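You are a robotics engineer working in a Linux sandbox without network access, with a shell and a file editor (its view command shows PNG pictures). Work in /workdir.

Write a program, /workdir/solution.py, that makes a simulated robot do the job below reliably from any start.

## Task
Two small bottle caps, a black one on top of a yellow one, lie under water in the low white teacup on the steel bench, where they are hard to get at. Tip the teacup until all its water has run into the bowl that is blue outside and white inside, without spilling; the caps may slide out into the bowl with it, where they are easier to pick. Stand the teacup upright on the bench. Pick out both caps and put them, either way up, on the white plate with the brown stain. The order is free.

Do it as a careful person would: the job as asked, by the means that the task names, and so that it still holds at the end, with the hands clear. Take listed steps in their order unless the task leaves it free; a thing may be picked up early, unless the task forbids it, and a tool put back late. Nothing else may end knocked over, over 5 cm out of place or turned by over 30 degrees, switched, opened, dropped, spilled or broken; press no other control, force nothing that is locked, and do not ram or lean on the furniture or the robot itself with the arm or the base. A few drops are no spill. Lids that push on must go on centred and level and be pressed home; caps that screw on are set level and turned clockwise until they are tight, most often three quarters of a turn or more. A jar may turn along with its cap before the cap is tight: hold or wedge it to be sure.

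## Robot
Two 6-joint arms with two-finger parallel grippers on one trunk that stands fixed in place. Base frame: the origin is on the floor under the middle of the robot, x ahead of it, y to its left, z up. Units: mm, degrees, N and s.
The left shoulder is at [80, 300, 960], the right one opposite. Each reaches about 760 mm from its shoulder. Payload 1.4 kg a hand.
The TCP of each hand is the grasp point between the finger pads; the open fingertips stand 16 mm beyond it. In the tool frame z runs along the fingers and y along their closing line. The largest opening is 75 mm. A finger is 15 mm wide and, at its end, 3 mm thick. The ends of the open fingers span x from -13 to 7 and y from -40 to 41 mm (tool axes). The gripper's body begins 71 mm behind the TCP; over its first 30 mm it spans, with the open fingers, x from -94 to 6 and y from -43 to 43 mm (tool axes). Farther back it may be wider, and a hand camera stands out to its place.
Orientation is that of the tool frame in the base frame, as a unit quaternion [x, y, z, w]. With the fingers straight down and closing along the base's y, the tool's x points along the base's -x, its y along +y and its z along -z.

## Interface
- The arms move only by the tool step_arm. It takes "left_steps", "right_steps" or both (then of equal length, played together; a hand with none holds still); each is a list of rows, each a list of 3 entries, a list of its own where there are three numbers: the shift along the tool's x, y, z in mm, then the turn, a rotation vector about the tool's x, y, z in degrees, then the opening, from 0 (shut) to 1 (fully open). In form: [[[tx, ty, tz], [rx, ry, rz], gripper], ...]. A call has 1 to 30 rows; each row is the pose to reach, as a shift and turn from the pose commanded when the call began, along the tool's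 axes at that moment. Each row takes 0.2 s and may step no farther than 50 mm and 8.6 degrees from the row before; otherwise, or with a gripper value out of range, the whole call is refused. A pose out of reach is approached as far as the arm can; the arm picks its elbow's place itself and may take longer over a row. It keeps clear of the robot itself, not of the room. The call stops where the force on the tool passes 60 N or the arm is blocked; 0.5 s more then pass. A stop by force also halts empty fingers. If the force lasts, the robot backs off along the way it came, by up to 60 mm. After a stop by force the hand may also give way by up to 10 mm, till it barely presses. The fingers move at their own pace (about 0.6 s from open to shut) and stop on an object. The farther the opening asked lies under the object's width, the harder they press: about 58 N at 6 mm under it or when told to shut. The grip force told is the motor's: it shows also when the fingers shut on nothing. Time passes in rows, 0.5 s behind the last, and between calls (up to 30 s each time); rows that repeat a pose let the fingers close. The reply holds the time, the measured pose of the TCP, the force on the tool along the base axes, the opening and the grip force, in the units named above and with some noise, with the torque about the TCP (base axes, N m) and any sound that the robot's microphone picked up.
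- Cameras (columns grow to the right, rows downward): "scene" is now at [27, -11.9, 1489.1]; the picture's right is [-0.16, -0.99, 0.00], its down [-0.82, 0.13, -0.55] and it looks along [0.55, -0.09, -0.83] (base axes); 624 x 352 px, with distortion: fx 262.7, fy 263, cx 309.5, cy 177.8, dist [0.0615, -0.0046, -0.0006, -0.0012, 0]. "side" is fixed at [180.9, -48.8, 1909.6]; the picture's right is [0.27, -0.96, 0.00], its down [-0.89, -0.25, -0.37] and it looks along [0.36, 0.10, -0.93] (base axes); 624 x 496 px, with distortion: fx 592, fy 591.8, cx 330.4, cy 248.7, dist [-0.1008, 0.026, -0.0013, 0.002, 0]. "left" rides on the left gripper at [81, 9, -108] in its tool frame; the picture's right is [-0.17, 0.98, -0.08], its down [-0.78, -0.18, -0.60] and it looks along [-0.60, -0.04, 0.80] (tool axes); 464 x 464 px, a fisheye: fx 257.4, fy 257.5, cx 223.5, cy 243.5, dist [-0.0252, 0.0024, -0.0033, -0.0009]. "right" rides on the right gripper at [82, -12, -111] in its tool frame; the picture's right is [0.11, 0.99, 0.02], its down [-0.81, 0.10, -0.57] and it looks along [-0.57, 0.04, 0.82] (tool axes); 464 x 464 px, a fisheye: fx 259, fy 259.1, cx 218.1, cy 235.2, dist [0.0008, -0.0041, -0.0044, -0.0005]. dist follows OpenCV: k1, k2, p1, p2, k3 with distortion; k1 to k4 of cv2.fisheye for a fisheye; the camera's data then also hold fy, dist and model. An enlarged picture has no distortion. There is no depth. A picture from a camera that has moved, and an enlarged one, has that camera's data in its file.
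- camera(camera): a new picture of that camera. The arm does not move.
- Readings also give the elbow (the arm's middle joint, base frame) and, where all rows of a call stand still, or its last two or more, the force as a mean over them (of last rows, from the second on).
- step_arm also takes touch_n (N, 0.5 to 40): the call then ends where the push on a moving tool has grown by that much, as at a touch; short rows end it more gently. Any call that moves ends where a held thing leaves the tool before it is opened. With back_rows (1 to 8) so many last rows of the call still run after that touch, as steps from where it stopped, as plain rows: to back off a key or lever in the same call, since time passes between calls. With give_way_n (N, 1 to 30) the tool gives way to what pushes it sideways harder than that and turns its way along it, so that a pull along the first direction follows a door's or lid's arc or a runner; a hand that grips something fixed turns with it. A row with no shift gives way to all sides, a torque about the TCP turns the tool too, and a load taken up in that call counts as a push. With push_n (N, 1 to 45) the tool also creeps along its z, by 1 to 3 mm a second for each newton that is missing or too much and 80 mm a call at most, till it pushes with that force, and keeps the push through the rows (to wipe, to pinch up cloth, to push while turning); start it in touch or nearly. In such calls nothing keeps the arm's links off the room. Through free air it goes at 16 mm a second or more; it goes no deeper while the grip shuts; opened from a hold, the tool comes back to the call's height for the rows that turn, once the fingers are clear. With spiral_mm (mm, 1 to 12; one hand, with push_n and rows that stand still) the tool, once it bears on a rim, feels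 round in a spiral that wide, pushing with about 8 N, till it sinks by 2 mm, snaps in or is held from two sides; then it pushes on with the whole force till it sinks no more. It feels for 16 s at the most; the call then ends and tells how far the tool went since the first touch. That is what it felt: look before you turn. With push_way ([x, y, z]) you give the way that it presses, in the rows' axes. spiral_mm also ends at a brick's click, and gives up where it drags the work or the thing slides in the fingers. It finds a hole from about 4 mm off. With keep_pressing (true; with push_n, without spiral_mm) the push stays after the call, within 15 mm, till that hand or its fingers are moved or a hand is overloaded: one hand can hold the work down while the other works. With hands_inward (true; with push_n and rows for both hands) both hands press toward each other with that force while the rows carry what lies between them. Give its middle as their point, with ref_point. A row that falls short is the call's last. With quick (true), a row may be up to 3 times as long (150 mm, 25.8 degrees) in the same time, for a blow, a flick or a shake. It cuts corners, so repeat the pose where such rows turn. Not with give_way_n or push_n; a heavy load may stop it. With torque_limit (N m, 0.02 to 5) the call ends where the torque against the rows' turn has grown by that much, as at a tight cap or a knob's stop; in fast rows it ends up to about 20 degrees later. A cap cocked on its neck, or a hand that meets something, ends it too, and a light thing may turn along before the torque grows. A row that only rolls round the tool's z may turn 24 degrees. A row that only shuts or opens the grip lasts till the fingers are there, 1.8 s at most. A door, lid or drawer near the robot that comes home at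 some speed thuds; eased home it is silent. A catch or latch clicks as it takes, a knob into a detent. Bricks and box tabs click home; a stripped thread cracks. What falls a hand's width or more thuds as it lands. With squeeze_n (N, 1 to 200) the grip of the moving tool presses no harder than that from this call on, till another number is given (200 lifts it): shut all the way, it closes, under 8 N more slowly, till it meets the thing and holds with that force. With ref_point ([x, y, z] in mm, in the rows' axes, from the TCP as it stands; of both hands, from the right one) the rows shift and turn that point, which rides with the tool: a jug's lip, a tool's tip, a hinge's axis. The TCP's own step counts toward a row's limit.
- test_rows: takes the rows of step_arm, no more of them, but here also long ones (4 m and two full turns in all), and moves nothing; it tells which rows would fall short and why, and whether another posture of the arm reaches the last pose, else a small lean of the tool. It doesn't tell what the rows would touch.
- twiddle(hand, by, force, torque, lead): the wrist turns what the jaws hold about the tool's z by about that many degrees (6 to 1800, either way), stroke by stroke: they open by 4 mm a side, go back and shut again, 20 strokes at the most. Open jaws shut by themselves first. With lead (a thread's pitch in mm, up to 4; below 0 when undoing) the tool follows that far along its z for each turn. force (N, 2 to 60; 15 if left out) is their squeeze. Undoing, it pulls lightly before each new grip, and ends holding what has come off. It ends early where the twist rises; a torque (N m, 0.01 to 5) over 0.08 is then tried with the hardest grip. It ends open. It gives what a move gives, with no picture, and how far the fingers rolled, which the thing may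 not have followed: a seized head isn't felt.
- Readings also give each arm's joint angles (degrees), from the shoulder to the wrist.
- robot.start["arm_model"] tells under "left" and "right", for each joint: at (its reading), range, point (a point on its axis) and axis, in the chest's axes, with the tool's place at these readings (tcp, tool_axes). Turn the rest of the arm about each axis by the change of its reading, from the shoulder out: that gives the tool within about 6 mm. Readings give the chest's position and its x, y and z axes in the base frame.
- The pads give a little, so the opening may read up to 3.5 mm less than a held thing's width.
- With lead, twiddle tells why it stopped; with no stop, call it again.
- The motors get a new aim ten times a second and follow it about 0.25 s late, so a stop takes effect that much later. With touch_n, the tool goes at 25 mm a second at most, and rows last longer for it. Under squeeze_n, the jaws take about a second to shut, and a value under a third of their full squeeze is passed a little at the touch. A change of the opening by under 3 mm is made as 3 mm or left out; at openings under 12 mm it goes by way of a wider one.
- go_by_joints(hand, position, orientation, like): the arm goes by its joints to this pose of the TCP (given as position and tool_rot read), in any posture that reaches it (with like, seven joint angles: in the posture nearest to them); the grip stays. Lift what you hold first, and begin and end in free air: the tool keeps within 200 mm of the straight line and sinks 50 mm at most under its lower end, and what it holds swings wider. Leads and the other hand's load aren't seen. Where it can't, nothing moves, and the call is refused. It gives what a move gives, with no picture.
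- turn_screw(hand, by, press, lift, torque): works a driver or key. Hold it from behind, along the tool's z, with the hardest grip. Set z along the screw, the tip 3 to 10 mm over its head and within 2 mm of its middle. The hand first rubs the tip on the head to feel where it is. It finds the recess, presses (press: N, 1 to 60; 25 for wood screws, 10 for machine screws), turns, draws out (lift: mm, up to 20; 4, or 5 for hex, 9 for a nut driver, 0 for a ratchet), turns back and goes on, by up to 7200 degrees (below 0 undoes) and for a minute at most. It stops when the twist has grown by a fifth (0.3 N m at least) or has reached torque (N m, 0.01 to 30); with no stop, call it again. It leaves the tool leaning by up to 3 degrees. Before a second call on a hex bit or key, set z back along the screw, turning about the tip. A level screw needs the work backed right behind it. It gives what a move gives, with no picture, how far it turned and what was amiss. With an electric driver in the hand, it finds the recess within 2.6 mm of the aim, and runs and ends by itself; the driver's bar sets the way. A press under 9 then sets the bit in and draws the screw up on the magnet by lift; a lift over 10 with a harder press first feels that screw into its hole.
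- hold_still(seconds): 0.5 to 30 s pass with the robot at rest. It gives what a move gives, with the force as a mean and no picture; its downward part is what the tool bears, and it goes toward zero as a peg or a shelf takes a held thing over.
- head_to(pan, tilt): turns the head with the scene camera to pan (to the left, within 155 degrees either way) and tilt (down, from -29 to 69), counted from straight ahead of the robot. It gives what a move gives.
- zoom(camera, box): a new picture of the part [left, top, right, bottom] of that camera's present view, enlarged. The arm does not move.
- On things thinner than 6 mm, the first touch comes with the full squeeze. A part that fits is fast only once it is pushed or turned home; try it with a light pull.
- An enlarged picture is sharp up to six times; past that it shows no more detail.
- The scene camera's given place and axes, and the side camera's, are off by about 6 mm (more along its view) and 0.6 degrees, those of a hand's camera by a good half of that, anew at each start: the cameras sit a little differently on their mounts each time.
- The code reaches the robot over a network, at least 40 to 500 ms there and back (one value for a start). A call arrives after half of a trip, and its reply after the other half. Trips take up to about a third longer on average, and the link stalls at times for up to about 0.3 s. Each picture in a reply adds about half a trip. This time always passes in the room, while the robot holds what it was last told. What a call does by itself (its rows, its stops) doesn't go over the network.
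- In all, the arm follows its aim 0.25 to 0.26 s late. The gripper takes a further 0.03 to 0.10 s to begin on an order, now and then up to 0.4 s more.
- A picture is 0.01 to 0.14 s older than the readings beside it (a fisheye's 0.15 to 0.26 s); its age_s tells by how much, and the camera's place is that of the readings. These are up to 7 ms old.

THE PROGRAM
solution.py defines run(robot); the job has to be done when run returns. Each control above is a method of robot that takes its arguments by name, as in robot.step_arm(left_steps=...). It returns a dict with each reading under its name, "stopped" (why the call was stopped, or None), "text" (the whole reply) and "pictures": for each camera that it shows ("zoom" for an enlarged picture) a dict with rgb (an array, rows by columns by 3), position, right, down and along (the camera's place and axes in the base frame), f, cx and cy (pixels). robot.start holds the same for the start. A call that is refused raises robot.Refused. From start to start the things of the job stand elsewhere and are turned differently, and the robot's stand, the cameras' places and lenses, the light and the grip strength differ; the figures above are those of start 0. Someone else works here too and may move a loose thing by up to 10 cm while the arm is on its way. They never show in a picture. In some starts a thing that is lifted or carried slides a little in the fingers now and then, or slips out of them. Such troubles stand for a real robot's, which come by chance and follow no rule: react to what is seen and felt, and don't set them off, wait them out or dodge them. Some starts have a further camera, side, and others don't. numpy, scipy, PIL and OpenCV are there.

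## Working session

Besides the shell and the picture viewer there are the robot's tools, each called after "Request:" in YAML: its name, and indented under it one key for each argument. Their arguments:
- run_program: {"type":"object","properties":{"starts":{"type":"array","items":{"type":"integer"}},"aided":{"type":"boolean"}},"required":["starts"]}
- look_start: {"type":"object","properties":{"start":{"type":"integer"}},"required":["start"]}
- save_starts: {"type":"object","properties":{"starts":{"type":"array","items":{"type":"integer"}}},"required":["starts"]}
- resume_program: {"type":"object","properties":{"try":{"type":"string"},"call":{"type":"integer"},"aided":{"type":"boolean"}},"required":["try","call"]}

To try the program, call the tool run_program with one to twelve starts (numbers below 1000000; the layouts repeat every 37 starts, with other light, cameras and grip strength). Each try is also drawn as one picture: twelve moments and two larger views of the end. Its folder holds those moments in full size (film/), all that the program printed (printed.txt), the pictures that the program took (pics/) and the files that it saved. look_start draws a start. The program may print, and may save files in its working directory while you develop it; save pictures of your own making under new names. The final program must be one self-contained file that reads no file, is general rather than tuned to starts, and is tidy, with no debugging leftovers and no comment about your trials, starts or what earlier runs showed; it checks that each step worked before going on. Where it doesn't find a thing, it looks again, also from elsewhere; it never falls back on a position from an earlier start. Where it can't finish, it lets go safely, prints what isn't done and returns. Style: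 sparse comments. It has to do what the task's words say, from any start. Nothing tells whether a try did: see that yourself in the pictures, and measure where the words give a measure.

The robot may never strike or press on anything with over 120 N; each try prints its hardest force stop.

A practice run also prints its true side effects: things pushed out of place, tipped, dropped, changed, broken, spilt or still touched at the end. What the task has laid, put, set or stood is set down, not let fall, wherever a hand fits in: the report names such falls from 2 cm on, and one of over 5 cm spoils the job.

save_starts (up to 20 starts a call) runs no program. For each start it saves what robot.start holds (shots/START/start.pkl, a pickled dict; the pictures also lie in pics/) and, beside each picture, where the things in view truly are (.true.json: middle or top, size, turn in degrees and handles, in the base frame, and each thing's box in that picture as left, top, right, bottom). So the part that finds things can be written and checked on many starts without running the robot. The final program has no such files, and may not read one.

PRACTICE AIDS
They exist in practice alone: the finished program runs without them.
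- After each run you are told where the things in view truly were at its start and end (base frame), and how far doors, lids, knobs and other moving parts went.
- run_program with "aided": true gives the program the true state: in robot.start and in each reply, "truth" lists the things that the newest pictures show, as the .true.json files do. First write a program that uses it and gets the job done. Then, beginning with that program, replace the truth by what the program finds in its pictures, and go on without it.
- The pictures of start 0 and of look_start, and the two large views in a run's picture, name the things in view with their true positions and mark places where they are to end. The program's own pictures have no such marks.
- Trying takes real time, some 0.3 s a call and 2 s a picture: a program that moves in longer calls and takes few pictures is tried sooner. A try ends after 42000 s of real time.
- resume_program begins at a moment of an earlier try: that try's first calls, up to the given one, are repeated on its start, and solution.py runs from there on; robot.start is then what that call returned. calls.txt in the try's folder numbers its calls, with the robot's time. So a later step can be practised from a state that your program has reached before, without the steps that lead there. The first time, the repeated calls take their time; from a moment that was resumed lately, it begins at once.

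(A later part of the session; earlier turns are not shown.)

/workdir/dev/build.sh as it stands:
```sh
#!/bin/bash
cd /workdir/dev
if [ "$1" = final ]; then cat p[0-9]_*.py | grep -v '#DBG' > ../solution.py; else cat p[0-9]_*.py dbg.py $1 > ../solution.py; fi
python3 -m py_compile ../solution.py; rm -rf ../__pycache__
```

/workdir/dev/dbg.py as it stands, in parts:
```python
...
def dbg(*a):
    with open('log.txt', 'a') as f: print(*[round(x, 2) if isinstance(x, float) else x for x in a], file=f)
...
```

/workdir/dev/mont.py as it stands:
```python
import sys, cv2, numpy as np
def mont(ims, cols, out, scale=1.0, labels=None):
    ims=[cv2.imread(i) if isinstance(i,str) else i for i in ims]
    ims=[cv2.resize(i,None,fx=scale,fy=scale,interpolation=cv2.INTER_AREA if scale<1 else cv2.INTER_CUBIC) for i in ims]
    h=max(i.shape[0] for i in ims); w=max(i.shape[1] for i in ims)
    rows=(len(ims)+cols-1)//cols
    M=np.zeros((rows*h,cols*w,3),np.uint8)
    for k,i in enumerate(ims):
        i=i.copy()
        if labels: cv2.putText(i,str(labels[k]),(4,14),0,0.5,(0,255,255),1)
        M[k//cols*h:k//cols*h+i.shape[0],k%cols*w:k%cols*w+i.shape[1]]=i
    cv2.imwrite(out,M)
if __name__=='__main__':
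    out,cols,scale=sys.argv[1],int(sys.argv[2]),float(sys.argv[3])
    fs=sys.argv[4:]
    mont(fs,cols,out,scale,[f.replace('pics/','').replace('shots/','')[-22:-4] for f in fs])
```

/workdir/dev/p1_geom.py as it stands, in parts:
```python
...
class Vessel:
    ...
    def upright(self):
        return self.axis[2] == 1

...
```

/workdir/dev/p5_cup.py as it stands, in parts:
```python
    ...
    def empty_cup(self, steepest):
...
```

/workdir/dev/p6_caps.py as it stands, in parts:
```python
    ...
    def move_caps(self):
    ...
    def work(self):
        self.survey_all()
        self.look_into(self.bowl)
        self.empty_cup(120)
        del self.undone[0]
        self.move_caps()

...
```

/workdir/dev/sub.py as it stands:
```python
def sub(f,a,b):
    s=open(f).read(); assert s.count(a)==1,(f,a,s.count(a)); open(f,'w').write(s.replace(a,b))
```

```bash
cd /workdir/dev && cat p6_caps.py
```

```text
    # ------------------------------------------------------------ the caps

    def floor(self, cap):
        return self.bench - 2 if cap.vessel is None else cap.vessel.level(cap.place)

    def plan_pick(self, cap, other):
        """The cheapest way to pinch a cap, as (cost, position, orientation, opening)."""
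        arm, floor = self.arm, self.floor(cap)
        distance = np.inf if other is None else flat_distance(cap.place, other.place)
        off, lean, roll = grid(np.arange(-100, 101, 10), np.arange(10, 61, 2.5), [0, -7, 7]).T
        az = arm.azimuth(cap.place) + off
        R = turn(heading(az), roll) @ tool(az, lean)
        options = []
        # A cap that lies on the other is taken higher up.
        for opening, lift in grid([50, 44, 39], [0] if distance > 27 else [5, 12] if distance > 13 else [13]):
            p = np.r_[cap.place[:2], floor + 8.5 + lift] - R @ PAD
            shape = arm.shape(opening)
            hand = placed(shape, p, R)
            rise = np.maximum(self.overlap(hand + UP * np.interp(shape[:, 2:], [-100, -80, -25, -10], [0, 6, 11, 6]), 6), 0)
            p = p + UP * rise[:, None]
            free = np.minimum(arm.margin(p, R), arm.margin(p + UP * 24, R))
            cost = (0.08 * np.abs(off) + 0.2 * np.abs(lean - 28) + 0.7 * np.abs(roll) + 0.1 * (50 - opening) ** 2 + 1.5 * lift
                    + rise + 0.5 * rise ** 2 + np.where(free > 2.5, 0, np.inf))
            if other is not None:
                low = hand[..., 2] + rise[:, None] < floor + CAP_HEIGHT
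                room = np.where(low, flat_distance(hand, other.place), 99).min(1) - CAP_RADIUS
                cost += 0.5 * np.clip(8 - room, 0, 12) ** 2
            k = cost.argmin()
            options.append((cost[k], p[k], R[k], opening))
            self.why = getattr(self, 'why', {}); self.why[cost[k]] = np.array([off[k], lean[k], roll[k], opening, lift, rise[k], room[k] if other else 99])  #DBG
        return min(options, key=lambda option: option[0])

    def pick_cap(self, caps):
        """Takes the upper or handier one of the caps; gives that cap, or None."""
        arm, vessel = self.arm, caps[0].vessel
        caps = sorted(caps, key=lambda cap: cap.covered - 0.2 * cap.fullness)
        choices = [(caps[0], caps[1] if len(caps) > 1 else None)]
        if len(caps) > 1 and flat_distance(caps[0].place, caps[1].place) > 27:
            choices.append((caps[1], caps[0]))
        (cost, p, R, arm.opening), cap = min(((self.plan_pick(*c), c[0]) for c in choices), key=lambda c: c[0][0])
        dbg('pick', cap.colour, float(cost), self.why[cost])  #DBG
        if np.isinf(cost):
            raise Trouble('the %s cap cannot be reached' % cap.colour)
        if not self.travel(*arm.raised(p, R, p[2] + (80 if vessel is self.bowl else 55))):
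            return None
        shift = self.cap_shift(cap)
        if shift is None:
            return None
        p = p + shift
        reached = arm.lower(p, R, UP * 24, touching=True)
        dbg_aim(self, cap)  #DBG
        if reached:
            arm.grip(0, 6, squeeze=15)
        if reached and arm.gap > 7:
            self.cap_source = (arm.p, arm.R)
            if arm.follow([(p + UP * 24, R), arm.raised(p, R, p[2] + 50)], 8, 4) and arm.gap > 7:
                return cap
        self.cap_source = None
        self.release(40, UP * 30)
        return None

    def cap_shift(self, cap):
        """How far the cap lies off its expected place as seen from just above; None if it needs a new plan."""
        vessel, shift = cap.vessel, np.zeros(3)
        if vessel is not None:
            before = vessel.top
            if not self.sight(vessel) or flat_distance(vessel.top, before) > 18:
                return None
            shift = vessel.top - before
        view = self.picture(self.arm.side) if vessel is None else vessel.view
        seen = [c for c in find_caps(view, cap.place + shift, 50, vessel) if c.colour == cap.colour and c.fullness > 0.65]
        dbg_caps(self, 'hover', view, seen)  #DBG
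        if not seen:
            return shift
        moved, along = seen[0].place - cap.place - shift, heading(azimuth(cap.place - view.p))
        dbg('moved', moved, 'shift', shift)  #DBG
        return shift + moved - along * (moved @ along) * (1 if vessel is self.bowl else 0.4) if np.linalg.norm(moved) < 25 else None

    def plan_lay(self, laid):
        """A free place on the plate, from the plate's top, and the orientation that has the held cap most nearly level there."""
        arm, plate = self.arm, self.plate
        az = arm.azimuth(plate.top)
        back, aside, lean, roll = grid([-30, -15, 0, 15, 30, 42], [-38, -27, 0, 27, 38], np.arange(10, 68, 3), [0, -15, 15, -30, 30]).T
        spots = plate.top - heading(az) * back[:, None] + heading(az + 90) * aside[:, None]
        R = tool(az, lean) @ turn(UP, roll)
        tilt = np.arccos(np.minimum((R @ self.cap_source[1][2])[:, 2], 1))
        spots[:, 2] = plate.level(spots) + 9 + 0.4 * CAP_RADIUS * np.sin(tilt)
        p = spots - R @ PAD
        rise = np.maximum(self.overlap(placed(body_points(arm.camera), p, R), 7), 0)
        p = p + UP * rise[:, None]
        free, outward = np.minimum(arm.margin(p, R), arm.margin(p + UP * 14, R)), flat_distance(spots, plate.top)
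        cost = 25 * tilt + 3 * rise + 0.15 * outward + np.maximum(outward - 42, 0) + np.where(free > 2, -0.3 * np.minimum(free, 16), np.inf)
        if not laid:
            cost += 20 * (aside == 0)
        for cap in laid:
            cost += 5 * np.maximum(54 - flat_distance(spots, plate.top + cap), 0)
        if np.isinf(cost.min()):
            raise Trouble('the plate cannot be reached')
        k = cost.argmin()
        dbg('lay', np.array([cost[k], back[k], aside[k], lean[k], roll[k], np.degrees(tilt[k]), rise[k]]))  #DBG
        return p[k] - plate.top, R[k]

    def lay_cap(self, cap, laid):
        """Sets the held cap down on the plate, clear of those at the offsets `laid`."""
        arm, plate = self.arm, self.plate

        def go():
            offset, R = self.plan_lay(laid)
            arrived = self.travel(*arm.raised(plate.top + offset, R, self.bench + 100), 24)
            if arm.gap < 7:
                raise Trouble('the cap has slipped out')
            return arrived

        def search():
            self.travel(*arm.raised(*self.cap_source, self.bench + 110))
            self.survey([plate])

        try:
            self.approach(plate, go, search)
            offset, R = self.plan_lay(laid)
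            if not any(arm.lower(plate.top + offset, R, UP * 14, touching=True) for _ in range(2)):
                raise Trouble('the cap cannot be set down on the plate')
        except Trouble:
            if arm.gap > 7:
                raise
        dbg_aim(self, None)  #DBG
        width, place, self.cap_source = arm.gap, arm.p + arm.R @ PAD, None
        self.release(width + 12, UP * 45)
        if 7 < width < 20:
            self.topple(place, azimuth(arm.R[:, 1]), laid)
        elif width > 7 and (cap.fullness < 0.72 or cap.vessel is plate):
            self.topple(place, azimuth(arm.R[:, 1]) + 90, laid)

    def topple(self, place, az, laid):
        """Strokes across a place on the plate, along the heading `az` or against it, so that a cap on its edge falls flat."""
        arm, plate, R = self.arm, self.plate, self.arm.R

        def room(way):
            landing = place + way * 23 - plate.top
            return min([95 - np.hypot(*landing[:2])] + [flat_distance(landing, cap) for cap in laid])

        way = max((heading(az), heading(az + 180)), key=room)
        p = np.r_[place[:2], plate.level(place) + 20] - R @ TIP
        arm.grip(0)
        if arm.lower(p - way * 26, R, UP * 22):
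            arm.move(p + way * 22 + UP * 9, R, 15)
        self.release(30, UP * 25)

    def bench_views(self):
        """Pictures of the bench from the head, then from the hand over several places, each with the patch to search."""
        for _, wide in self.head_views():
            yield wide, (self.bowl.top + self.plate.top) / 2, 420
        for place in np.linspace(self.bowl.top, self.plate.top, 4):
            self.look_down(place)
            yield self.picture(self.arm.side), place, 150

    def caps_on_bench(self, colours):
        """Looks for a dropped cap: one that wasn't there at first, and that a close look bears out."""
        level = self.bench + 7
        known = find_caps(self.first_view, np.r_[self.cup.top[:2], level], 500)
        for view, middle, span in self.bench_views():
            new = [cap for cap in find_caps(view, np.r_[middle[:2], level], span) if cap.colour in colours and cap.fullness > 0.4
                   and all(flat_distance(cap.place, old.place) > 15 for old in known)
                   and all(flat_distance(cap.place, vessel.top) > vessel.wall(8) for vessel in self.vessels)]
            dbg_caps(self, 'wide', view, new)  #DBG
            for cap in new[:2]:
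                self.look_down(cap.place)
                close = self.zoom(self.arm.side, self.picture(self.arm.side), cap.place, 65)
                seen = [c for c in find_caps(close, cap.place, 50) if c.colour == cap.colour and c.fullness > 0.4]
                dbg_caps(self, 'bench', close, seen)  #DBG
                if seen:
                    return seen[:1]
                known.append(cap)
                self.park(self.arm)
        return []

    def caps_from_above(self, vessel, least=0.0):
        if vessel is self.bowl:
            self.look_into(vessel)
        else:
            self.look_down(vessel.top)
            vessel.view = self.picture(self.arm.side)
        view = self.zoom(self.arm.side, vessel.view, vessel.top - UP * (vessel.height - 15), 0.85 * vessel.radius)
        return self.caps_in(vessel, view, least)

    def find_missing(self, colours):
        """The caps of these colours; one that is in the teacup is tipped into the bowl first."""
        for again in (True, True, False):
            caps = [cap for cap in self.caps_from_above(self.bowl) if cap.colour in colours]
            if caps or not again or not any(cap.colour in colours for cap in self.caps_from_above(self.cup, 0.4)):
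                return caps or self.caps_on_bench(colours)
            self.empty_cup(135)

    def move_caps(self):
        plate, relays = self.plate, 2
        for _ in range(14):
            laid = self.caps_in(plate, plate.view)
            missing = [colour for colour in COLOURS if colour not in [cap.colour for cap in laid]]
            piled = not missing and flat_distance(laid[0].place, laid[1].place) < 24
            askew = [cap.colour for cap in laid if piled or cap.fullness < 0.82]
            self.undone = (['the %s cap is not on the plate' % colour for colour in missing]
                           + ['the %s cap does not lie flat' % colour for colour in askew])
            if missing:
                caps = self.find_missing(missing)
            elif askew and relays:
                caps, relays = [cap for cap in laid if cap.colour in askew], relays - 1
            elif askew:
                break
            else:
                return
            if not caps:
                raise Trouble('a cap is not to be seen')
            offsets = {cap.colour: cap.place - plate.top for cap in laid}
            cap = self.pick_cap(caps)
            if cap is not None:
                self.lay_cap(cap, [offset for colour, offset in offsets.items() if colour != cap.colour])
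            self.survey_all()
        raise Trouble('too many tries at the caps')

    # ------------------------------------------------------------ the whole

    def work(self):
        self.survey_all()
        self.look_into(self.bowl)
        self.empty_cup(120)
        del self.undone[0]
        self.move_caps()

    def let_go(self):
        """Sets down whatever the hand still holds, and takes it clear."""
        arm = self.arm
        if self.held is not None:
            self.stand_cup()
        elif self.cap_source is not None:
            self.travel(*arm.raised(*self.cap_source, self.bench + 110))
            arm.lower(*self.cap_source, UP * 24, touching=True)
            self.release(min(arm.gap + 12, 75), UP * 40)
        self.park(arm)


def run(robot):
    job = Job(robot)
    try:
        job.work()
    except (Trouble, robot.Refused) as trouble:
        print('Not finished (%s): %s.' % (trouble, ', '.join(job.undone)))
    job.let_go()
```

```bash
cd /workdir/dev && cat dbg.py; cat sub.py; cat summ.sh; cat gaps.sh; cat resume_head.py; cat exp.py; ls ../runs | tail -20
```

```text
import pickle as _pk
np.set_printoptions(suppress=True, linewidth=200, precision=1)
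_N = [0]
def dbg(*a):
    with open('log.txt', 'a') as f: print(*[round(x, 2) if isinstance(x, float) else x for x in a], file=f)
def dbg_move(s, p, R):
    r = s.last
    extra = [l[:160] for l in r['text'].split('\n') if not l.startswith(('left_', 'right_', 'time_s', 'chest', 'head pan')) and 'joints allow' not in l]
    dbg('  ', s.side[0], r['time_s'], np.round(p).astype(int), 'e', s.p - p, 'r%.1f' % np.linalg.norm(rotvec(R @ s.R.T)), 'F', np.round(r[s.side + '_ft_force']).astype(int), 'q', s.q[2:].astype(int), 'g', s.gap, r[s.side + '_grip_force'], extra or '')
def dbg_save(tag, im, flip, **data):
    _N[0] += 1
    cv2.imwrite('d%03d_%s.jpg' % (_N[0], tag), im[::-1, ::-1] if flip else im)
    _pk.dump(data, open('d%03d_%s.pkl' % (_N[0], tag), 'wb'))
    return _N[0]
def _vd(view): return {k: v for k, v in view.__dict__.items() if k != 'soft'}
def dbg_fit(tag, view, vessel, share, top, axis, top0=None, axis0=None):
    im = view.rgb[..., ::-1].copy(); B = align(UP, axis)
    for u in view.project(top + outline(vessel, (view.p - top) @ B)[0] @ B.T):
        cv2.circle(im, (int(round(u[0])), int(round(u[1]))), 1, (0, 0, 255) if view.visible(u) else (255, 0, 0), -1)
    top0 = vessel.top if top0 is None else top0; axis0 = UP if axis0 is None else axis0
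    n = dbg_save(tag + '_' + vessel.name, im, view.p[2] < 1400, view=_vd(view), top=top, axis=axis, top0=top0, axis0=axis0, share=share)
    dbg(n, tag, vessel.name, float(share), top, 'd', top - top0 if top0 is not None else '', 'tilt', np.degrees(axis[:2]) if tag != 'inhand' else np.degrees(np.cross(axis0, axis)))
def dbg_side(job, P=None, r=130):
    if 'side' in job.robot.start['pictures']:
        v = job.zoom('side', View(job.robot.start['pictures']['side']), job.bowl.top if P is None else P, r)
        dbg_save('side', v.rgb[..., ::-1], False)
def dbg_truth(job, camera='right'):
    return {t['name']: t for t in job.robot.camera(camera=camera).get('truth', [])}
def dbg_joints(s, rising, moved, touching):
    if s.side == 'right' and not touching:
        lev = np.zeros(6)
        if s.load is not None:
            p, R = s.kin.pose(s.q + np.eye(7, 6)); z = (p + R @ s.load)[:, 2]; lev = z[:6] - z[6]
        with open('joints.txt', 'a') as f: print(*np.round(np.r_[(2 * rising - 1) * moved, s.kin.joints(*s.sent) - s.q, lev, s.q], 2), file=f)
def dbg_caps(job, tag, view, caps):
    im = view.rgb[..., ::-1].copy()
    for c in caps:
        cv2.polylines(im, [view.project(c.place + ring(24) * CAP_RADIUS).round().astype(np.int32)], True, (0, 0, 255) if c.colour == 'black' else (255, 0, 0), 1)
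    n = dbg_save('caps_' + tag, im, view.p[2] < 1400, view=_vd(view), tops=[v.top for v in job.vessels], bench=job.bench)
    dbg(n, 'caps', tag, *['%s %s full %.2f cov %.2f;' % (c.colour, (c.place - (c.vessel.top if c.vessel else 0))[:2], c.fullness, c.covered) for c in caps])
def dbg_aim(job, cap):
    if 'truth' in job.robot.start:
        T = dbg_truth(job); v = T.get('used bowl' if cap else 'used plate')
        if v: dbg('TRUE', *['%s %s %d;' % (n[:3], np.array(t['centre']) - v['centre'] + UP * v['size'][2] / 2, t['tilt']) for n, t in T.items() if n in ('lid', 'drink bottle cap')],
            'pad', job.arm.p + job.arm.R @ PAD - (job.bowl.top - UP * 68 if cap else job.plate.top - UP * 20))
def sub(f,a,b):
    s=open(f).read(); assert s.count(a)==1,(f,a,s.count(a)); open(f,'w').write(s.replace(a,b))
#!/bin/bash
# compact log
for d in "$@"; do echo "== $d"; cat $d/printed.txt 2>/dev/null; grep -v '^     cal\|^mount left' $d/log.txt | awk '/^   [rl] /{ if ($0 ~ /\[.[a-zA-Z]/) print; next} {print}' | cut -c1-170; done
for d in "$@"; do echo -n "${d##*start}: "; grep -o ' g [0-9.]* [0-9.]*' $d/log.txt | awk '$3>5{ if (($2-p)^2>0.06) printf "%s ", $2; p=$2; h=1; next} h{printf "| "; h=0; p=-9} END{print ""}'; grep -o "stopped.*\|sound.*" $d/log.txt | cut -c1-100; done

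class _R:
    def __init__(s, r):
        s.r = r; s.start = dict(r.start); dbg('has model', 'arm_model' in s.start); s.start.setdefault('arm_model', {'left': {'at': [-0.04, 7.76, 0.0, 118.15, 53.7, 90.43, -0.32], 'range': [[-148.0, 173.0], [-88.0, 118.0], [0.0, 0.0], [2.0, 175.0], [-88.0, 88.0], [2.0, 178.0], [-118.0, 118.0]], 'point': [[60.0, 300.0, -40.9], [80.0, 300.0, 0.0], [80.0, 300.0, 0.0], [115.6, 300.0, 261.6], [349.3, 300.2, 166.5], [389.3, 300.2, 92.8], [350.0, 300.5, 57.2]], 'axis': [[0.0, 0.0, -1.0], [-0.0007, 1.0, 0.0], [0.0, 0.0, 0.0], [-0.0007, 1.0, 0.0], [-0.0007, 1.0, 0.0], [1.0, 0.0007, 0.0068], [-0.0068, -0.0075, 0.9999]], 'slides': [False, False, False, False, False, False, False], 'tcp': [306.9, 301.7, -74.1], 'tool_axes': [[-1.0, 0.0048, -0.0068], [0.0048, 1.0, 0.0075], [0.0068, 0.0075, -0.9999]]}, 'right': {'at': [0.22, 26.64, 0.0, 93.33, 59.78, 89.29, -0.18], 'range': [[-148.0, 173.0], [-88.0, 118.0], [0.0, 0.0], [2.0, 175.0], [-88.0, 88.0], [2.0, 178.0], [-118.0, 118.0]], 'point': [[60.0, -300.0, -40.9], [80.0, -299.9, 0.0], [80.0, -299.9, 0.0], [198.4, -299.5, 236.0], [440.6, -298.5, 165.5], [480.4, -298.4, 91.7], [441.1, -298.1, 56.2]], 'axis': [[0.0, 0.0, 1.0], [-0.0038, 1.0, 0.0], [0.0, 0.0, 0.0], [-0.0038, 1.0, 0.0], [-0.0038, 1.0, 0.0], [-1.0, -0.0038, -0.0043], [0.0043, 0.0124, -0.9999]], 'slides': [False, False, False, False, False, False, False], 'tcp': [397.6, -296.8, -74.9], 'tool_axes': [[-1.0, -0.007, -0.0043], [-0.0071, 0.9999, 0.0124], [0.0043, 0.0124, -0.9999]]}})
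        s.start['pictures'] = {c: r.camera(camera=c)['pictures'][c] for c in ('left', 'right')}
    def __getattr__(s, k): return getattr(s.r, k)

class _R:
    def __init__(s, r):
        s.r = r; s.start = dict(r.start); dbg('has model', 'arm_model' in s.start); s.start.setdefault('arm_model', {'left': {'at': [-0.04, 7.76, 0.0, 118.15, 53.7, 90.43, -0.32], 'range': [[-148.0, 173.0], [-88.0, 118.0], [0.0, 0.0], [2.0, 175.0], [-88.0, 88.0], [2.0, 178.0], [-118.0, 118.0]], 'point': [[60.0, 300.0, -40.9], [80.0, 300.0, 0.0], [80.0, 300.0, 0.0], [115.6, 300.0, 261.6], [349.3, 300.2, 166.5], [389.3, 300.2, 92.8], [350.0, 300.5, 57.2]], 'axis': [[0.0, 0.0, -1.0], [-0.0007, 1.0, 0.0], [0.0, 0.0, 0.0], [-0.0007, 1.0, 0.0], [-0.0007, 1.0, 0.0], [1.0, 0.0007, 0.0068], [-0.0068, -0.0075, 0.9999]], 'slides': [False, False, False, False, False, False, False], 'tcp': [306.9, 301.7, -74.1], 'tool_axes': [[-1.0, 0.0048, -0.0068], [0.0048, 1.0, 0.0075], [0.0068, 0.0075, -0.9999]]}, 'right': {'at': [0.22, 26.64, 0.0, 93.33, 59.78, 89.29, -0.18], 'range': [[-148.0, 173.0], [-88.0, 118.0], [0.0, 0.0], [2.0, 175.0], [-88.0, 88.0], [2.0, 178.0], [-118.0, 118.0]], 'point': [[60.0, -300.0, -40.9], [80.0, -299.9, 0.0], [80.0, -299.9, 0.0], [198.4, -299.5, 236.0], [440.6, -298.5, 165.5], [480.4, -298.4, 91.7], [441.1, -298.1, 56.2]], 'axis': [[0.0, 0.0, 1.0], [-0.0038, 1.0, 0.0], [0.0, 0.0, 0.0], [-0.0038, 1.0, 0.0], [-0.0038, 1.0, 0.0], [-1.0, -0.0038, -0.0043], [0.0043, 0.0124, -0.9999]], 'slides': [False, False, False, False, False, False, False], 'tcp': [397.6, -296.8, -74.9], 'tool_axes': [[-1.0, -0.007, -0.0043], [-0.0071, 0.9999, 0.0124], [0.0043, 0.0124, -0.9999]]}})
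        s.start['pictures'] = {c: r.camera(camera=c)['pictures'][c] for c in ('left', 'right')}
    def __getattr__(s, k): return getattr(s.r, k)
def run(robot):
    j = Job(_R(robot)); arm = j.arm
    arm.grip(75); j.picture('right')
    j.cup.top = np.array([557., -96, 908]); j.handle = -84.
    try: j.work()
    except Trouble as t: print(t, j.undone)
    j.let_go()
016_start116
016_start117
016_start118
016_start119
016_start120
017_start114
018_start0
019_start114
019_start121
019_start122
019_start123
019_start124
019_start125
019_start126
019_start127
019_start128
019_start129
020_start122
021_start122
022_start114
```

```bash
cd /workdir/dev && python3 - <<'E'
from sub import sub
sub('p6_caps.py','''        self.move_caps()

    def let_go''','''        self.move_caps()
        if not self.cup.upright():
            self.undone = ['the teacup does not stand upright']
            self.empty_cup(120)
        self.undone = []

    def let_go''')
sub('p6_caps.py','''    try:
        job.work()
    except (Trouble, robot.Refused) as trouble:
        print('Not finished (%s): %s.' % (trouble, ', '.join(job.undone)))
    job.let_go()
''','''    for step in (job.work, job.let_go):
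        try:
            step()
        except Exception as trouble:
            import traceback; dbg(traceback.format_exc())  #DBG
            print('Not finished (%s): %s.' % (trouble, ', '.join(job.undone) or 'the hand is not parked'))
''')
E
./build.sh
```

```text
(no output)
```

Request:
run_program:
  starts: [130,131,132,133,134,135,136,137,138]

```text
start 130: the program ran to its end; ended at 194 s after 90 calls; force stops 0; side effects: none; picture: runs/023_start130/film.png
truly, at the start (base frame, mm): used teacup middle [498.0, -133.0, 881.0], turned -95.0 degrees; used bowl middle [576.0, -378.0, 884.0], turned -80.0 degrees; steel bench top top [745.0, 279.0, 850.0], turned -95.0 degrees; drink bottle cap middle [499.0, -121.0, 876.0], turned -95.0 degrees; used plate middle [538.0, 162.0, 860.0], turned -106.0 degrees; steel bench drawer middle [576.0, 294.0, 708.0], slid to 0.0 (shut 0.0, open 605.0); used paper cup middle [670.0, 398.0, 879.0], turned -149.0 degrees; used fork middle [516.0, 660.0, 861.0], turned -95.0 degrees; used teaspoon middle [587.0, 710.0, 857.0], turned -86.0 degrees
truly, at the end (base frame, mm): used teacup middle [508.0, -128.0, 881.0], turned -93.0 degrees; used bowl middle [576.0, -378.0, 884.0], turned -80.0 degrees; steel bench top top [745.0, 279.0, 850.0], turned -95.0 degrees; drink bottle cap middle [531.0, 121.0, 862.0], turned -25.0 degrees; used plate middle [538.0, 163.0, 860.0], turned -106.0 degrees; lid middle [490.0, 163.0, 862.0], turned -115.0 degrees; used fork middle [516.0, 660.0, 861.0], turned -95.0 degrees; used teaspoon middle [587.0, 710.0, 857.0], turned -86.0 degrees; dish brush middle [484.0, 864.0, 869.0], turned -95.0 degrees
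truly, parts that move: steel bench drawer slides from 0 (shut) to 605 (open) mm: 0 at the start, 0 to 0 on the way, 0 at the end; dryer start button slides from 0 (shut) to 4 (open) mm: -0 at the start, -0 to -0 on the way, -0 at the end

start 131: the program ran to its end; ended at 175 s after 92 calls; force stops 0; side effects: none; picture: runs/023_start131/film.png
truly, at the start (base frame, mm): used teacup middle [521.0, -93.0, 876.0], turned -90.0 degrees; used bowl middle [526.0, -347.0, 879.0], turned 31.0 degrees; steel bench top top [730.0, 340.0, 845.0], turned -90.0 degrees; drink bottle cap middle [521.0, -81.0, 871.0], turned -90.0 degrees; used plate middle [482.0, 260.0, 855.0], turned 154.0 degrees; used paper cup middle [627.0, 364.0, 874.0], turned -79.0 degrees; steel bench drawer middle [561.0, 339.0, 703.0], slid to 0.0 (shut 0.0, open 605.0); used fork middle [468.0, 699.0, 855.0], turned -90.0 degrees; used teaspoon middle [530.0, 726.0, 852.0], turned -96.0 degrees; water bottle middle [719.0, 575.0, 951.0], turned -83.0 degrees
truly, at the end (base frame, mm): used teacup middle [527.0, -88.0, 876.0], turned -77.0 degrees; used bowl middle [526.0, -347.0, 879.0], turned 31.0 degrees; steel bench top top [730.0, 340.0, 845.0], turned -90.0 degrees; drink bottle cap middle [445.0, 275.0, 857.0], turned -146.0 degrees; used plate middle [482.0, 260.0, 855.0], turned 154.0 degrees; lid middle [490.0, 231.0, 857.0], turned 179.0 degrees; used fork middle [468.0, 699.0, 855.0], turned -90.0 degrees; used teaspoon middle [530.0, 726.0, 852.0], turned -96.0 degrees
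truly, parts that move: steel bench drawer slides from 0 (shut) to 605 (open) mm: 0 at the start, 0 to 0 on the way, 0 at the end

start 132: the program ran to its end; ended at 187 s after 91 calls; force stops 0; side effects: none; picture: runs/023_start132/film.png
truly, at the start (base frame, mm): used teacup middle [481.0, -138.0, 881.0], turned -97.0 degrees; used bowl middle [387.0, -301.0, 884.0], turned -86.0 degrees; steel bench top top [741.0, 267.0, 850.0], turned -97.0 degrees; drink bottle cap middle [483.0, -126.0, 876.0], turned -97.0 degrees; used plate middle [535.0, 69.0, 860.0], turned -97.0 degrees; used paper cup middle [655.0, 372.0, 879.0], turned -93.0 degrees; steel bench drawer middle [572.0, 287.0, 709.0], slid to 0.0 (shut 0.0, open 605.0); used fork middle [523.0, 655.0, 861.0], turned -97.0 degrees
truly, at the end (base frame, mm): used teacup middle [489.0, -133.0, 881.0], turned -93.0 degrees; used bowl middle [387.0, -301.0, 884.0], turned -86.0 degrees; steel bench top top [741.0, 267.0, 850.0], turned -97.0 degrees; drink bottle cap middle [505.0, 82.0, 862.0], turned 146.0 degrees; used plate middle [535.0, 69.0, 860.0], turned -97.0 degrees; lid middle [541.0, 40.0, 863.0], turned -114.0 degrees; used fork middle [523.0, 655.0, 861.0], turned -97.0 degrees; used teaspoon middle [617.0, 621.0, 857.0], turned -117.0 degrees; dish brush middle [497.0, 859.0, 870.0], turned -97.0 degrees
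truly, parts that move: steel bench drawer slides from 0 (shut) to 605 (open) mm: 0 at the start, 0 to 0 on the way, 0 at the end

start 133: the program ran to its end; ended at 184 s after 91 calls; force stops 0; side effects: none; picture: runs/023_start133/film.png
truly, at the start (base frame, mm): used teacup middle [519.0, -134.0, 882.0], turned -92.0 degrees; used bowl middle [528.0, -428.0, 885.0], turned 55.0 degrees; steel bench top top [748.0, 289.0, 851.0], turned -92.0 degrees; drink bottle cap middle [520.0, -122.0, 877.0], turned -92.0 degrees; used plate middle [440.0, 44.0, 861.0], turned 178.0 degrees; used paper cup middle [644.0, 305.0, 881.0], turned -87.0 degrees; steel bench drawer middle [578.0, 296.0, 710.0], slid to 0.0 (shut 0.0, open 605.0); used fork middle [502.0, 660.0, 862.0], turned -92.0 degrees; used teaspoon middle [629.0, 669.0, 859.0], turned -116.0 degrees
truly, at the end (base frame, mm): used teacup middle [526.0, -130.0, 882.0], turned -90.0 degrees; used bowl middle [528.0, -428.0, 885.0], turned 55.0 degrees; steel bench top top [748.0, 289.0, 851.0], turned -92.0 degrees; drink bottle cap middle [421.0, 63.0, 864.0], turned 75.0 degrees; used plate middle [440.0, 44.0, 861.0], turned 178.0 degrees; used fork middle [502.0, 660.0, 862.0], turned -92.0 degrees; dish brush middle [460.0, 862.0, 871.0], turned -92.0 degrees; used teaspoon middle [629.0, 669.0, 859.0], turned -116.0 degrees
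truly, parts that move: steel bench drawer slides from 0 (shut) to 605 (open) mm: 0 at the start, 0 to 0 on the way, 0 at the end; dryer start button slides from 0 (shut) to 4 (open) mm: -0 at the start, -0 to -0 on the way, -0 at the end

start 134: the program ran to its end; ended at 177 s after 89 calls; force stops 0; side effects: none; picture: runs/023_start134/film.png
truly, at the start (base frame, mm): used teacup middle [563.0, -90.0, 883.0], turned -84.0 degrees; used bowl middle [593.0, -285.0, 886.0], turned -48.0 degrees; steel bench top top [726.0, 362.0, 852.0], turned -84.0 degrees; drink bottle cap middle [562.0, -78.0, 878.0], turned -84.0 degrees; used plate middle [554.0, 189.0, 862.0], turned 104.0 degrees; steel bench drawer middle [558.0, 344.0, 711.0], slid to 0.0 (shut 0.0, open 605.0); used paper cup middle [655.0, 443.0, 882.0], turned -65.0 degrees; used fork middle [427.0, 692.0, 863.0], turned -84.0 degrees; bread crumb middle [623.0, 625.0, 855.0], turned 105.0 degrees
truly, at the end (base frame, mm): used teacup middle [566.0, -87.0, 883.0], turned -88.0 degrees; used bowl middle [593.0, -285.0, 886.0], turned -48.0 degrees; steel bench top top [726.0, 362.0, 852.0], turned -84.0 degrees; drink bottle cap middle [554.0, 149.0, 864.0], turned -162.0 degrees; used plate middle [554.0, 189.0, 862.0], turned 104.0 degrees; lid middle [518.0, 192.0, 865.0], turned -59.0 degrees; used fork middle [427.0, 692.0, 863.0], turned -84.0 degrees; used teaspoon middle [501.0, 766.0, 859.0], turned -121.0 degrees; dish brush middle [356.0, 885.0, 872.0], turned -84.0 degrees; bread crumb middle [623.0, 625.0, 855.0], turned 105.0 degrees
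truly, parts that move: steel bench drawer slides from 0 (shut) to 605 (open) mm: 0 at the start, 0 to 0 on the way, 0 at the end

start 135: the program ran to its end; ended at 184 s after 91 calls; force stops 0; side effects: none; picture: runs/023_start135/film.png
truly, at the start (base frame, mm): used teacup middle [541.0, -185.0, 876.0], turned -92.0 degrees; used bowl middle [582.0, -409.0, 879.0], turned -83.0 degrees; steel bench top top [765.0, 240.0, 845.0], turned -92.0 degrees; drink bottle cap middle [541.0, -173.0, 871.0], turned -92.0 degrees; used plate middle [495.0, 152.0, 855.0], turned 145.0 degrees; steel bench drawer middle [596.0, 246.0, 704.0], slid to 0.0 (shut 0.0, open 605.0); used fork middle [515.0, 608.0, 856.0], turned -92.0 degrees; used paper cup middle [704.0, 230.0, 875.0], turned -113.0 degrees; used teaspoon middle [635.0, 584.0, 853.0], turned -121.0 degrees; bread crumb middle [703.0, 603.0, 849.0], turned -25.0 degrees
truly, at the end (base frame, mm): used teacup middle [537.0, -190.0, 876.0], turned -102.0 degrees; used bowl middle [582.0, -409.0, 879.0], turned -84.0 degrees; steel bench top top [765.0, 240.0, 845.0], turned -92.0 degrees; drink bottle cap middle [505.0, 122.0, 858.0], turned 9.0 degrees; used plate middle [495.0, 152.0, 855.0], turned 144.0 degrees; used fork middle [515.0, 608.0, 856.0], turned -92.0 degrees; dish brush middle [471.0, 810.0, 865.0], turned -92.0 degrees; used teaspoon middle [635.0, 584.0, 853.0], turned -121.0 degrees
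truly, parts that move: steel bench drawer slides from 0 (shut) to 605 (open) mm: 0 at the start, 0 to 0 on the way, 0 at the end

start 136: the program ran to its end; ended at 176 s after 91 calls; force stops 0; side effects: none; picture: runs/023_start136/film.png
truly, at the start (base frame, mm): used teacup middle [492.0, -124.0, 878.0], turned -94.0 degrees; used bowl middle [400.0, -291.0, 881.0], turned 22.0 degrees; steel bench top top [730.0, 295.0, 847.0], turned -94.0 degrees; drink bottle cap middle [493.0, -112.0, 873.0], turned -94.0 degrees; used plate middle [541.0, 207.0, 857.0], turned 12.0 degrees; steel bench drawer middle [561.0, 305.0, 705.0], slid to 0.0 (shut 0.0, open 605.0); used paper cup middle [695.0, 376.0, 876.0], turned -128.0 degrees; used fork middle [492.0, 670.0, 858.0], turned -94.0 degrees; dish rack middle [868.0, -285.0, 913.0], turned -94.0 degrees; used teaspoon middle [605.0, 711.0, 854.0], turned -74.0 degrees
truly, at the end (base frame, mm): used teacup middle [490.0, -123.0, 878.0], turned -100.0 degrees; used bowl middle [400.0, -291.0, 881.0], turned 22.0 degrees; steel bench top top [730.0, 295.0, 847.0], turned -94.0 degrees; drink bottle cap middle [538.0, 167.0, 859.0], turned 157.0 degrees; used plate middle [541.0, 207.0, 857.0], turned 12.0 degrees; lid middle [504.0, 208.0, 860.0], turned 4.0 degrees; used fork middle [492.0, 670.0, 858.0], turned -94.0 degrees; dish brush middle [454.0, 873.0, 867.0], turned -94.0 degrees
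truly, parts that move: steel bench drawer slides from 0 (shut) to 605 (open) mm: 0 at the start, 0 to 0 on the way, 0 at the end

start 137: the program ran to its end; ended at 191 s after 95 calls; force stops 0; side effects: none; picture: runs/023_start137/film.png
truly, at the start (base frame, mm): used teacup middle [532.0, -127.0, 885.0], turned -85.0 degrees; used bowl middle [539.0, -376.0, 888.0], turned -126.0 degrees; steel bench top top [704.0, 322.0, 854.0], turned -85.0 degrees; drink bottle cap middle [531.0, -115.0, 881.0], turned -85.0 degrees; used plate middle [460.0, 70.0, 864.0], turned -10.0 degrees; steel bench drawer middle [535.0, 307.0, 713.0], slid to 0.0 (shut 0.0, open 605.0); used paper cup middle [606.0, 395.0, 884.0], turned -90.0 degrees; used fork middle [412.0, 658.0, 865.0], turned -85.0 degrees; used teaspoon middle [512.0, 714.0, 862.0], turned -68.0 degrees; bread crumb middle [600.0, 675.0, 858.0], turned -19.0 degrees; bread crumb middle [588.0, 696.0, 857.0], turned -50.0 degrees
truly, at the end (base frame, mm): used teacup middle [530.0, -126.0, 885.0], turned -90.0 degrees; used bowl middle [538.0, -375.0, 888.0], turned -126.0 degrees; steel bench top top [704.0, 322.0, 854.0], turned -85.0 degrees; drink bottle cap middle [478.0, 51.0, 867.0], turned -108.0 degrees; used plate middle [460.0, 70.0, 864.0], turned -10.0 degrees; used fork middle [412.0, 658.0, 865.0], turned -85.0 degrees; dish brush middle [345.0, 853.0, 874.0], turned -85.0 degrees; used teaspoon middle [512.0, 714.0, 862.0], turned -68.0 degrees; used paper cup middle [606.0, 395.0, 884.0], turned -90.0 degrees; bread crumb middle [588.0, 696.0, 857.0], turned -50.0 degrees; bread crumb middle [600.0, 675.0, 858.0], turned -19.0 degrees
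truly, parts that move: steel bench drawer slides from 0 (shut) to 605 (open) mm: 0 at the start, 0 to 0 on the way, 0 at the end

start 138: the program ran to its end; ended at 182 s after 91 calls; force stops 0; side effects: none; picture: runs/023_start138/film.png
truly, at the start (base frame, mm): used teacup middle [499.0, -147.0, 891.0], turned -95.0 degrees; used bowl middle [481.0, -395.0, 894.0], turned 32.0 degrees; steel bench top top [747.0, 265.0, 860.0], turned -95.0 degrees; drink bottle cap middle [501.0, -135.0, 886.0], turned -95.0 degrees; used plate middle [520.0, 66.0, 870.0], turned 132.0 degrees; steel bench drawer middle [578.0, 280.0, 718.0], slid to 0.0 (shut 0.0, open 605.0); used paper cup middle [657.0, 371.0, 889.0], turned -118.0 degrees; used fork middle [518.0, 646.0, 871.0], turned -95.0 degrees; used teaspoon middle [641.0, 621.0, 867.0], turned -87.0 degrees; water bottle middle [757.0, 511.0, 966.0], turned -147.0 degrees
truly, at the end (base frame, mm): used teacup middle [500.0, -147.0, 891.0], turned -100.0 degrees; used bowl middle [481.0, -395.0, 894.0], turned 32.0 degrees; steel bench top top [747.0, 265.0, 860.0], turned -95.0 degrees; drink bottle cap middle [481.0, 83.0, 872.0], turned 178.0 degrees; used plate middle [520.0, 66.0, 870.0], turned 132.0 degrees; lid middle [524.0, 36.0, 872.0], turned 167.0 degrees; used fork middle [518.0, 646.0, 871.0], turned -95.0 degrees; dish brush middle [485.0, 850.0, 879.0], turned -95.0 degrees
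truly, parts that move: steel bench drawer slides from 0 (shut) to 605 (open) mm: 0 at the start, 0 to 0 on the way, 0 at the end
```

```bash
cd /workdir && for s in 133 135 137; do ls runs/023_start$s | grep caps_plate | grep jpg | tail -1; done; python3 dev/mont.py /tmp/m.png 3 0.8 $(for s in 130 131 132 133 134 135 136 137 138; do ls runs/023_start$s/*caps_plate.jpg | tail -1; done); bash dev/gaps.sh runs/023_*
```

```text
d030_caps_plate.jpg
d030_caps_plate.jpg
d030_caps_plate.jpg
130: 6.5 6.0 5.5 | 30.7 | 29.9 | 
131: 6.2 5.5 4.9 | 30.9 | 30.2 | 
132: 6.6 6.3 5.8 5.1 | 30.9 30.4 | 30.9 30.4 | 
133: 7.5 7.0 6.2 | 29.9 | 30.8 | 
134: 6.8 6.5 5.8 | 31.0 30.6 | 29.9 | 
135: 7.1 | 30.8 | 30.1 | 
136: 6.9 | 30.8 | 30.2 | 
137: 6.6 | 28.2 | 0.0 | 29.8 | 
138: 6.7 6.3 | 30.3 | 30.7 | 
```

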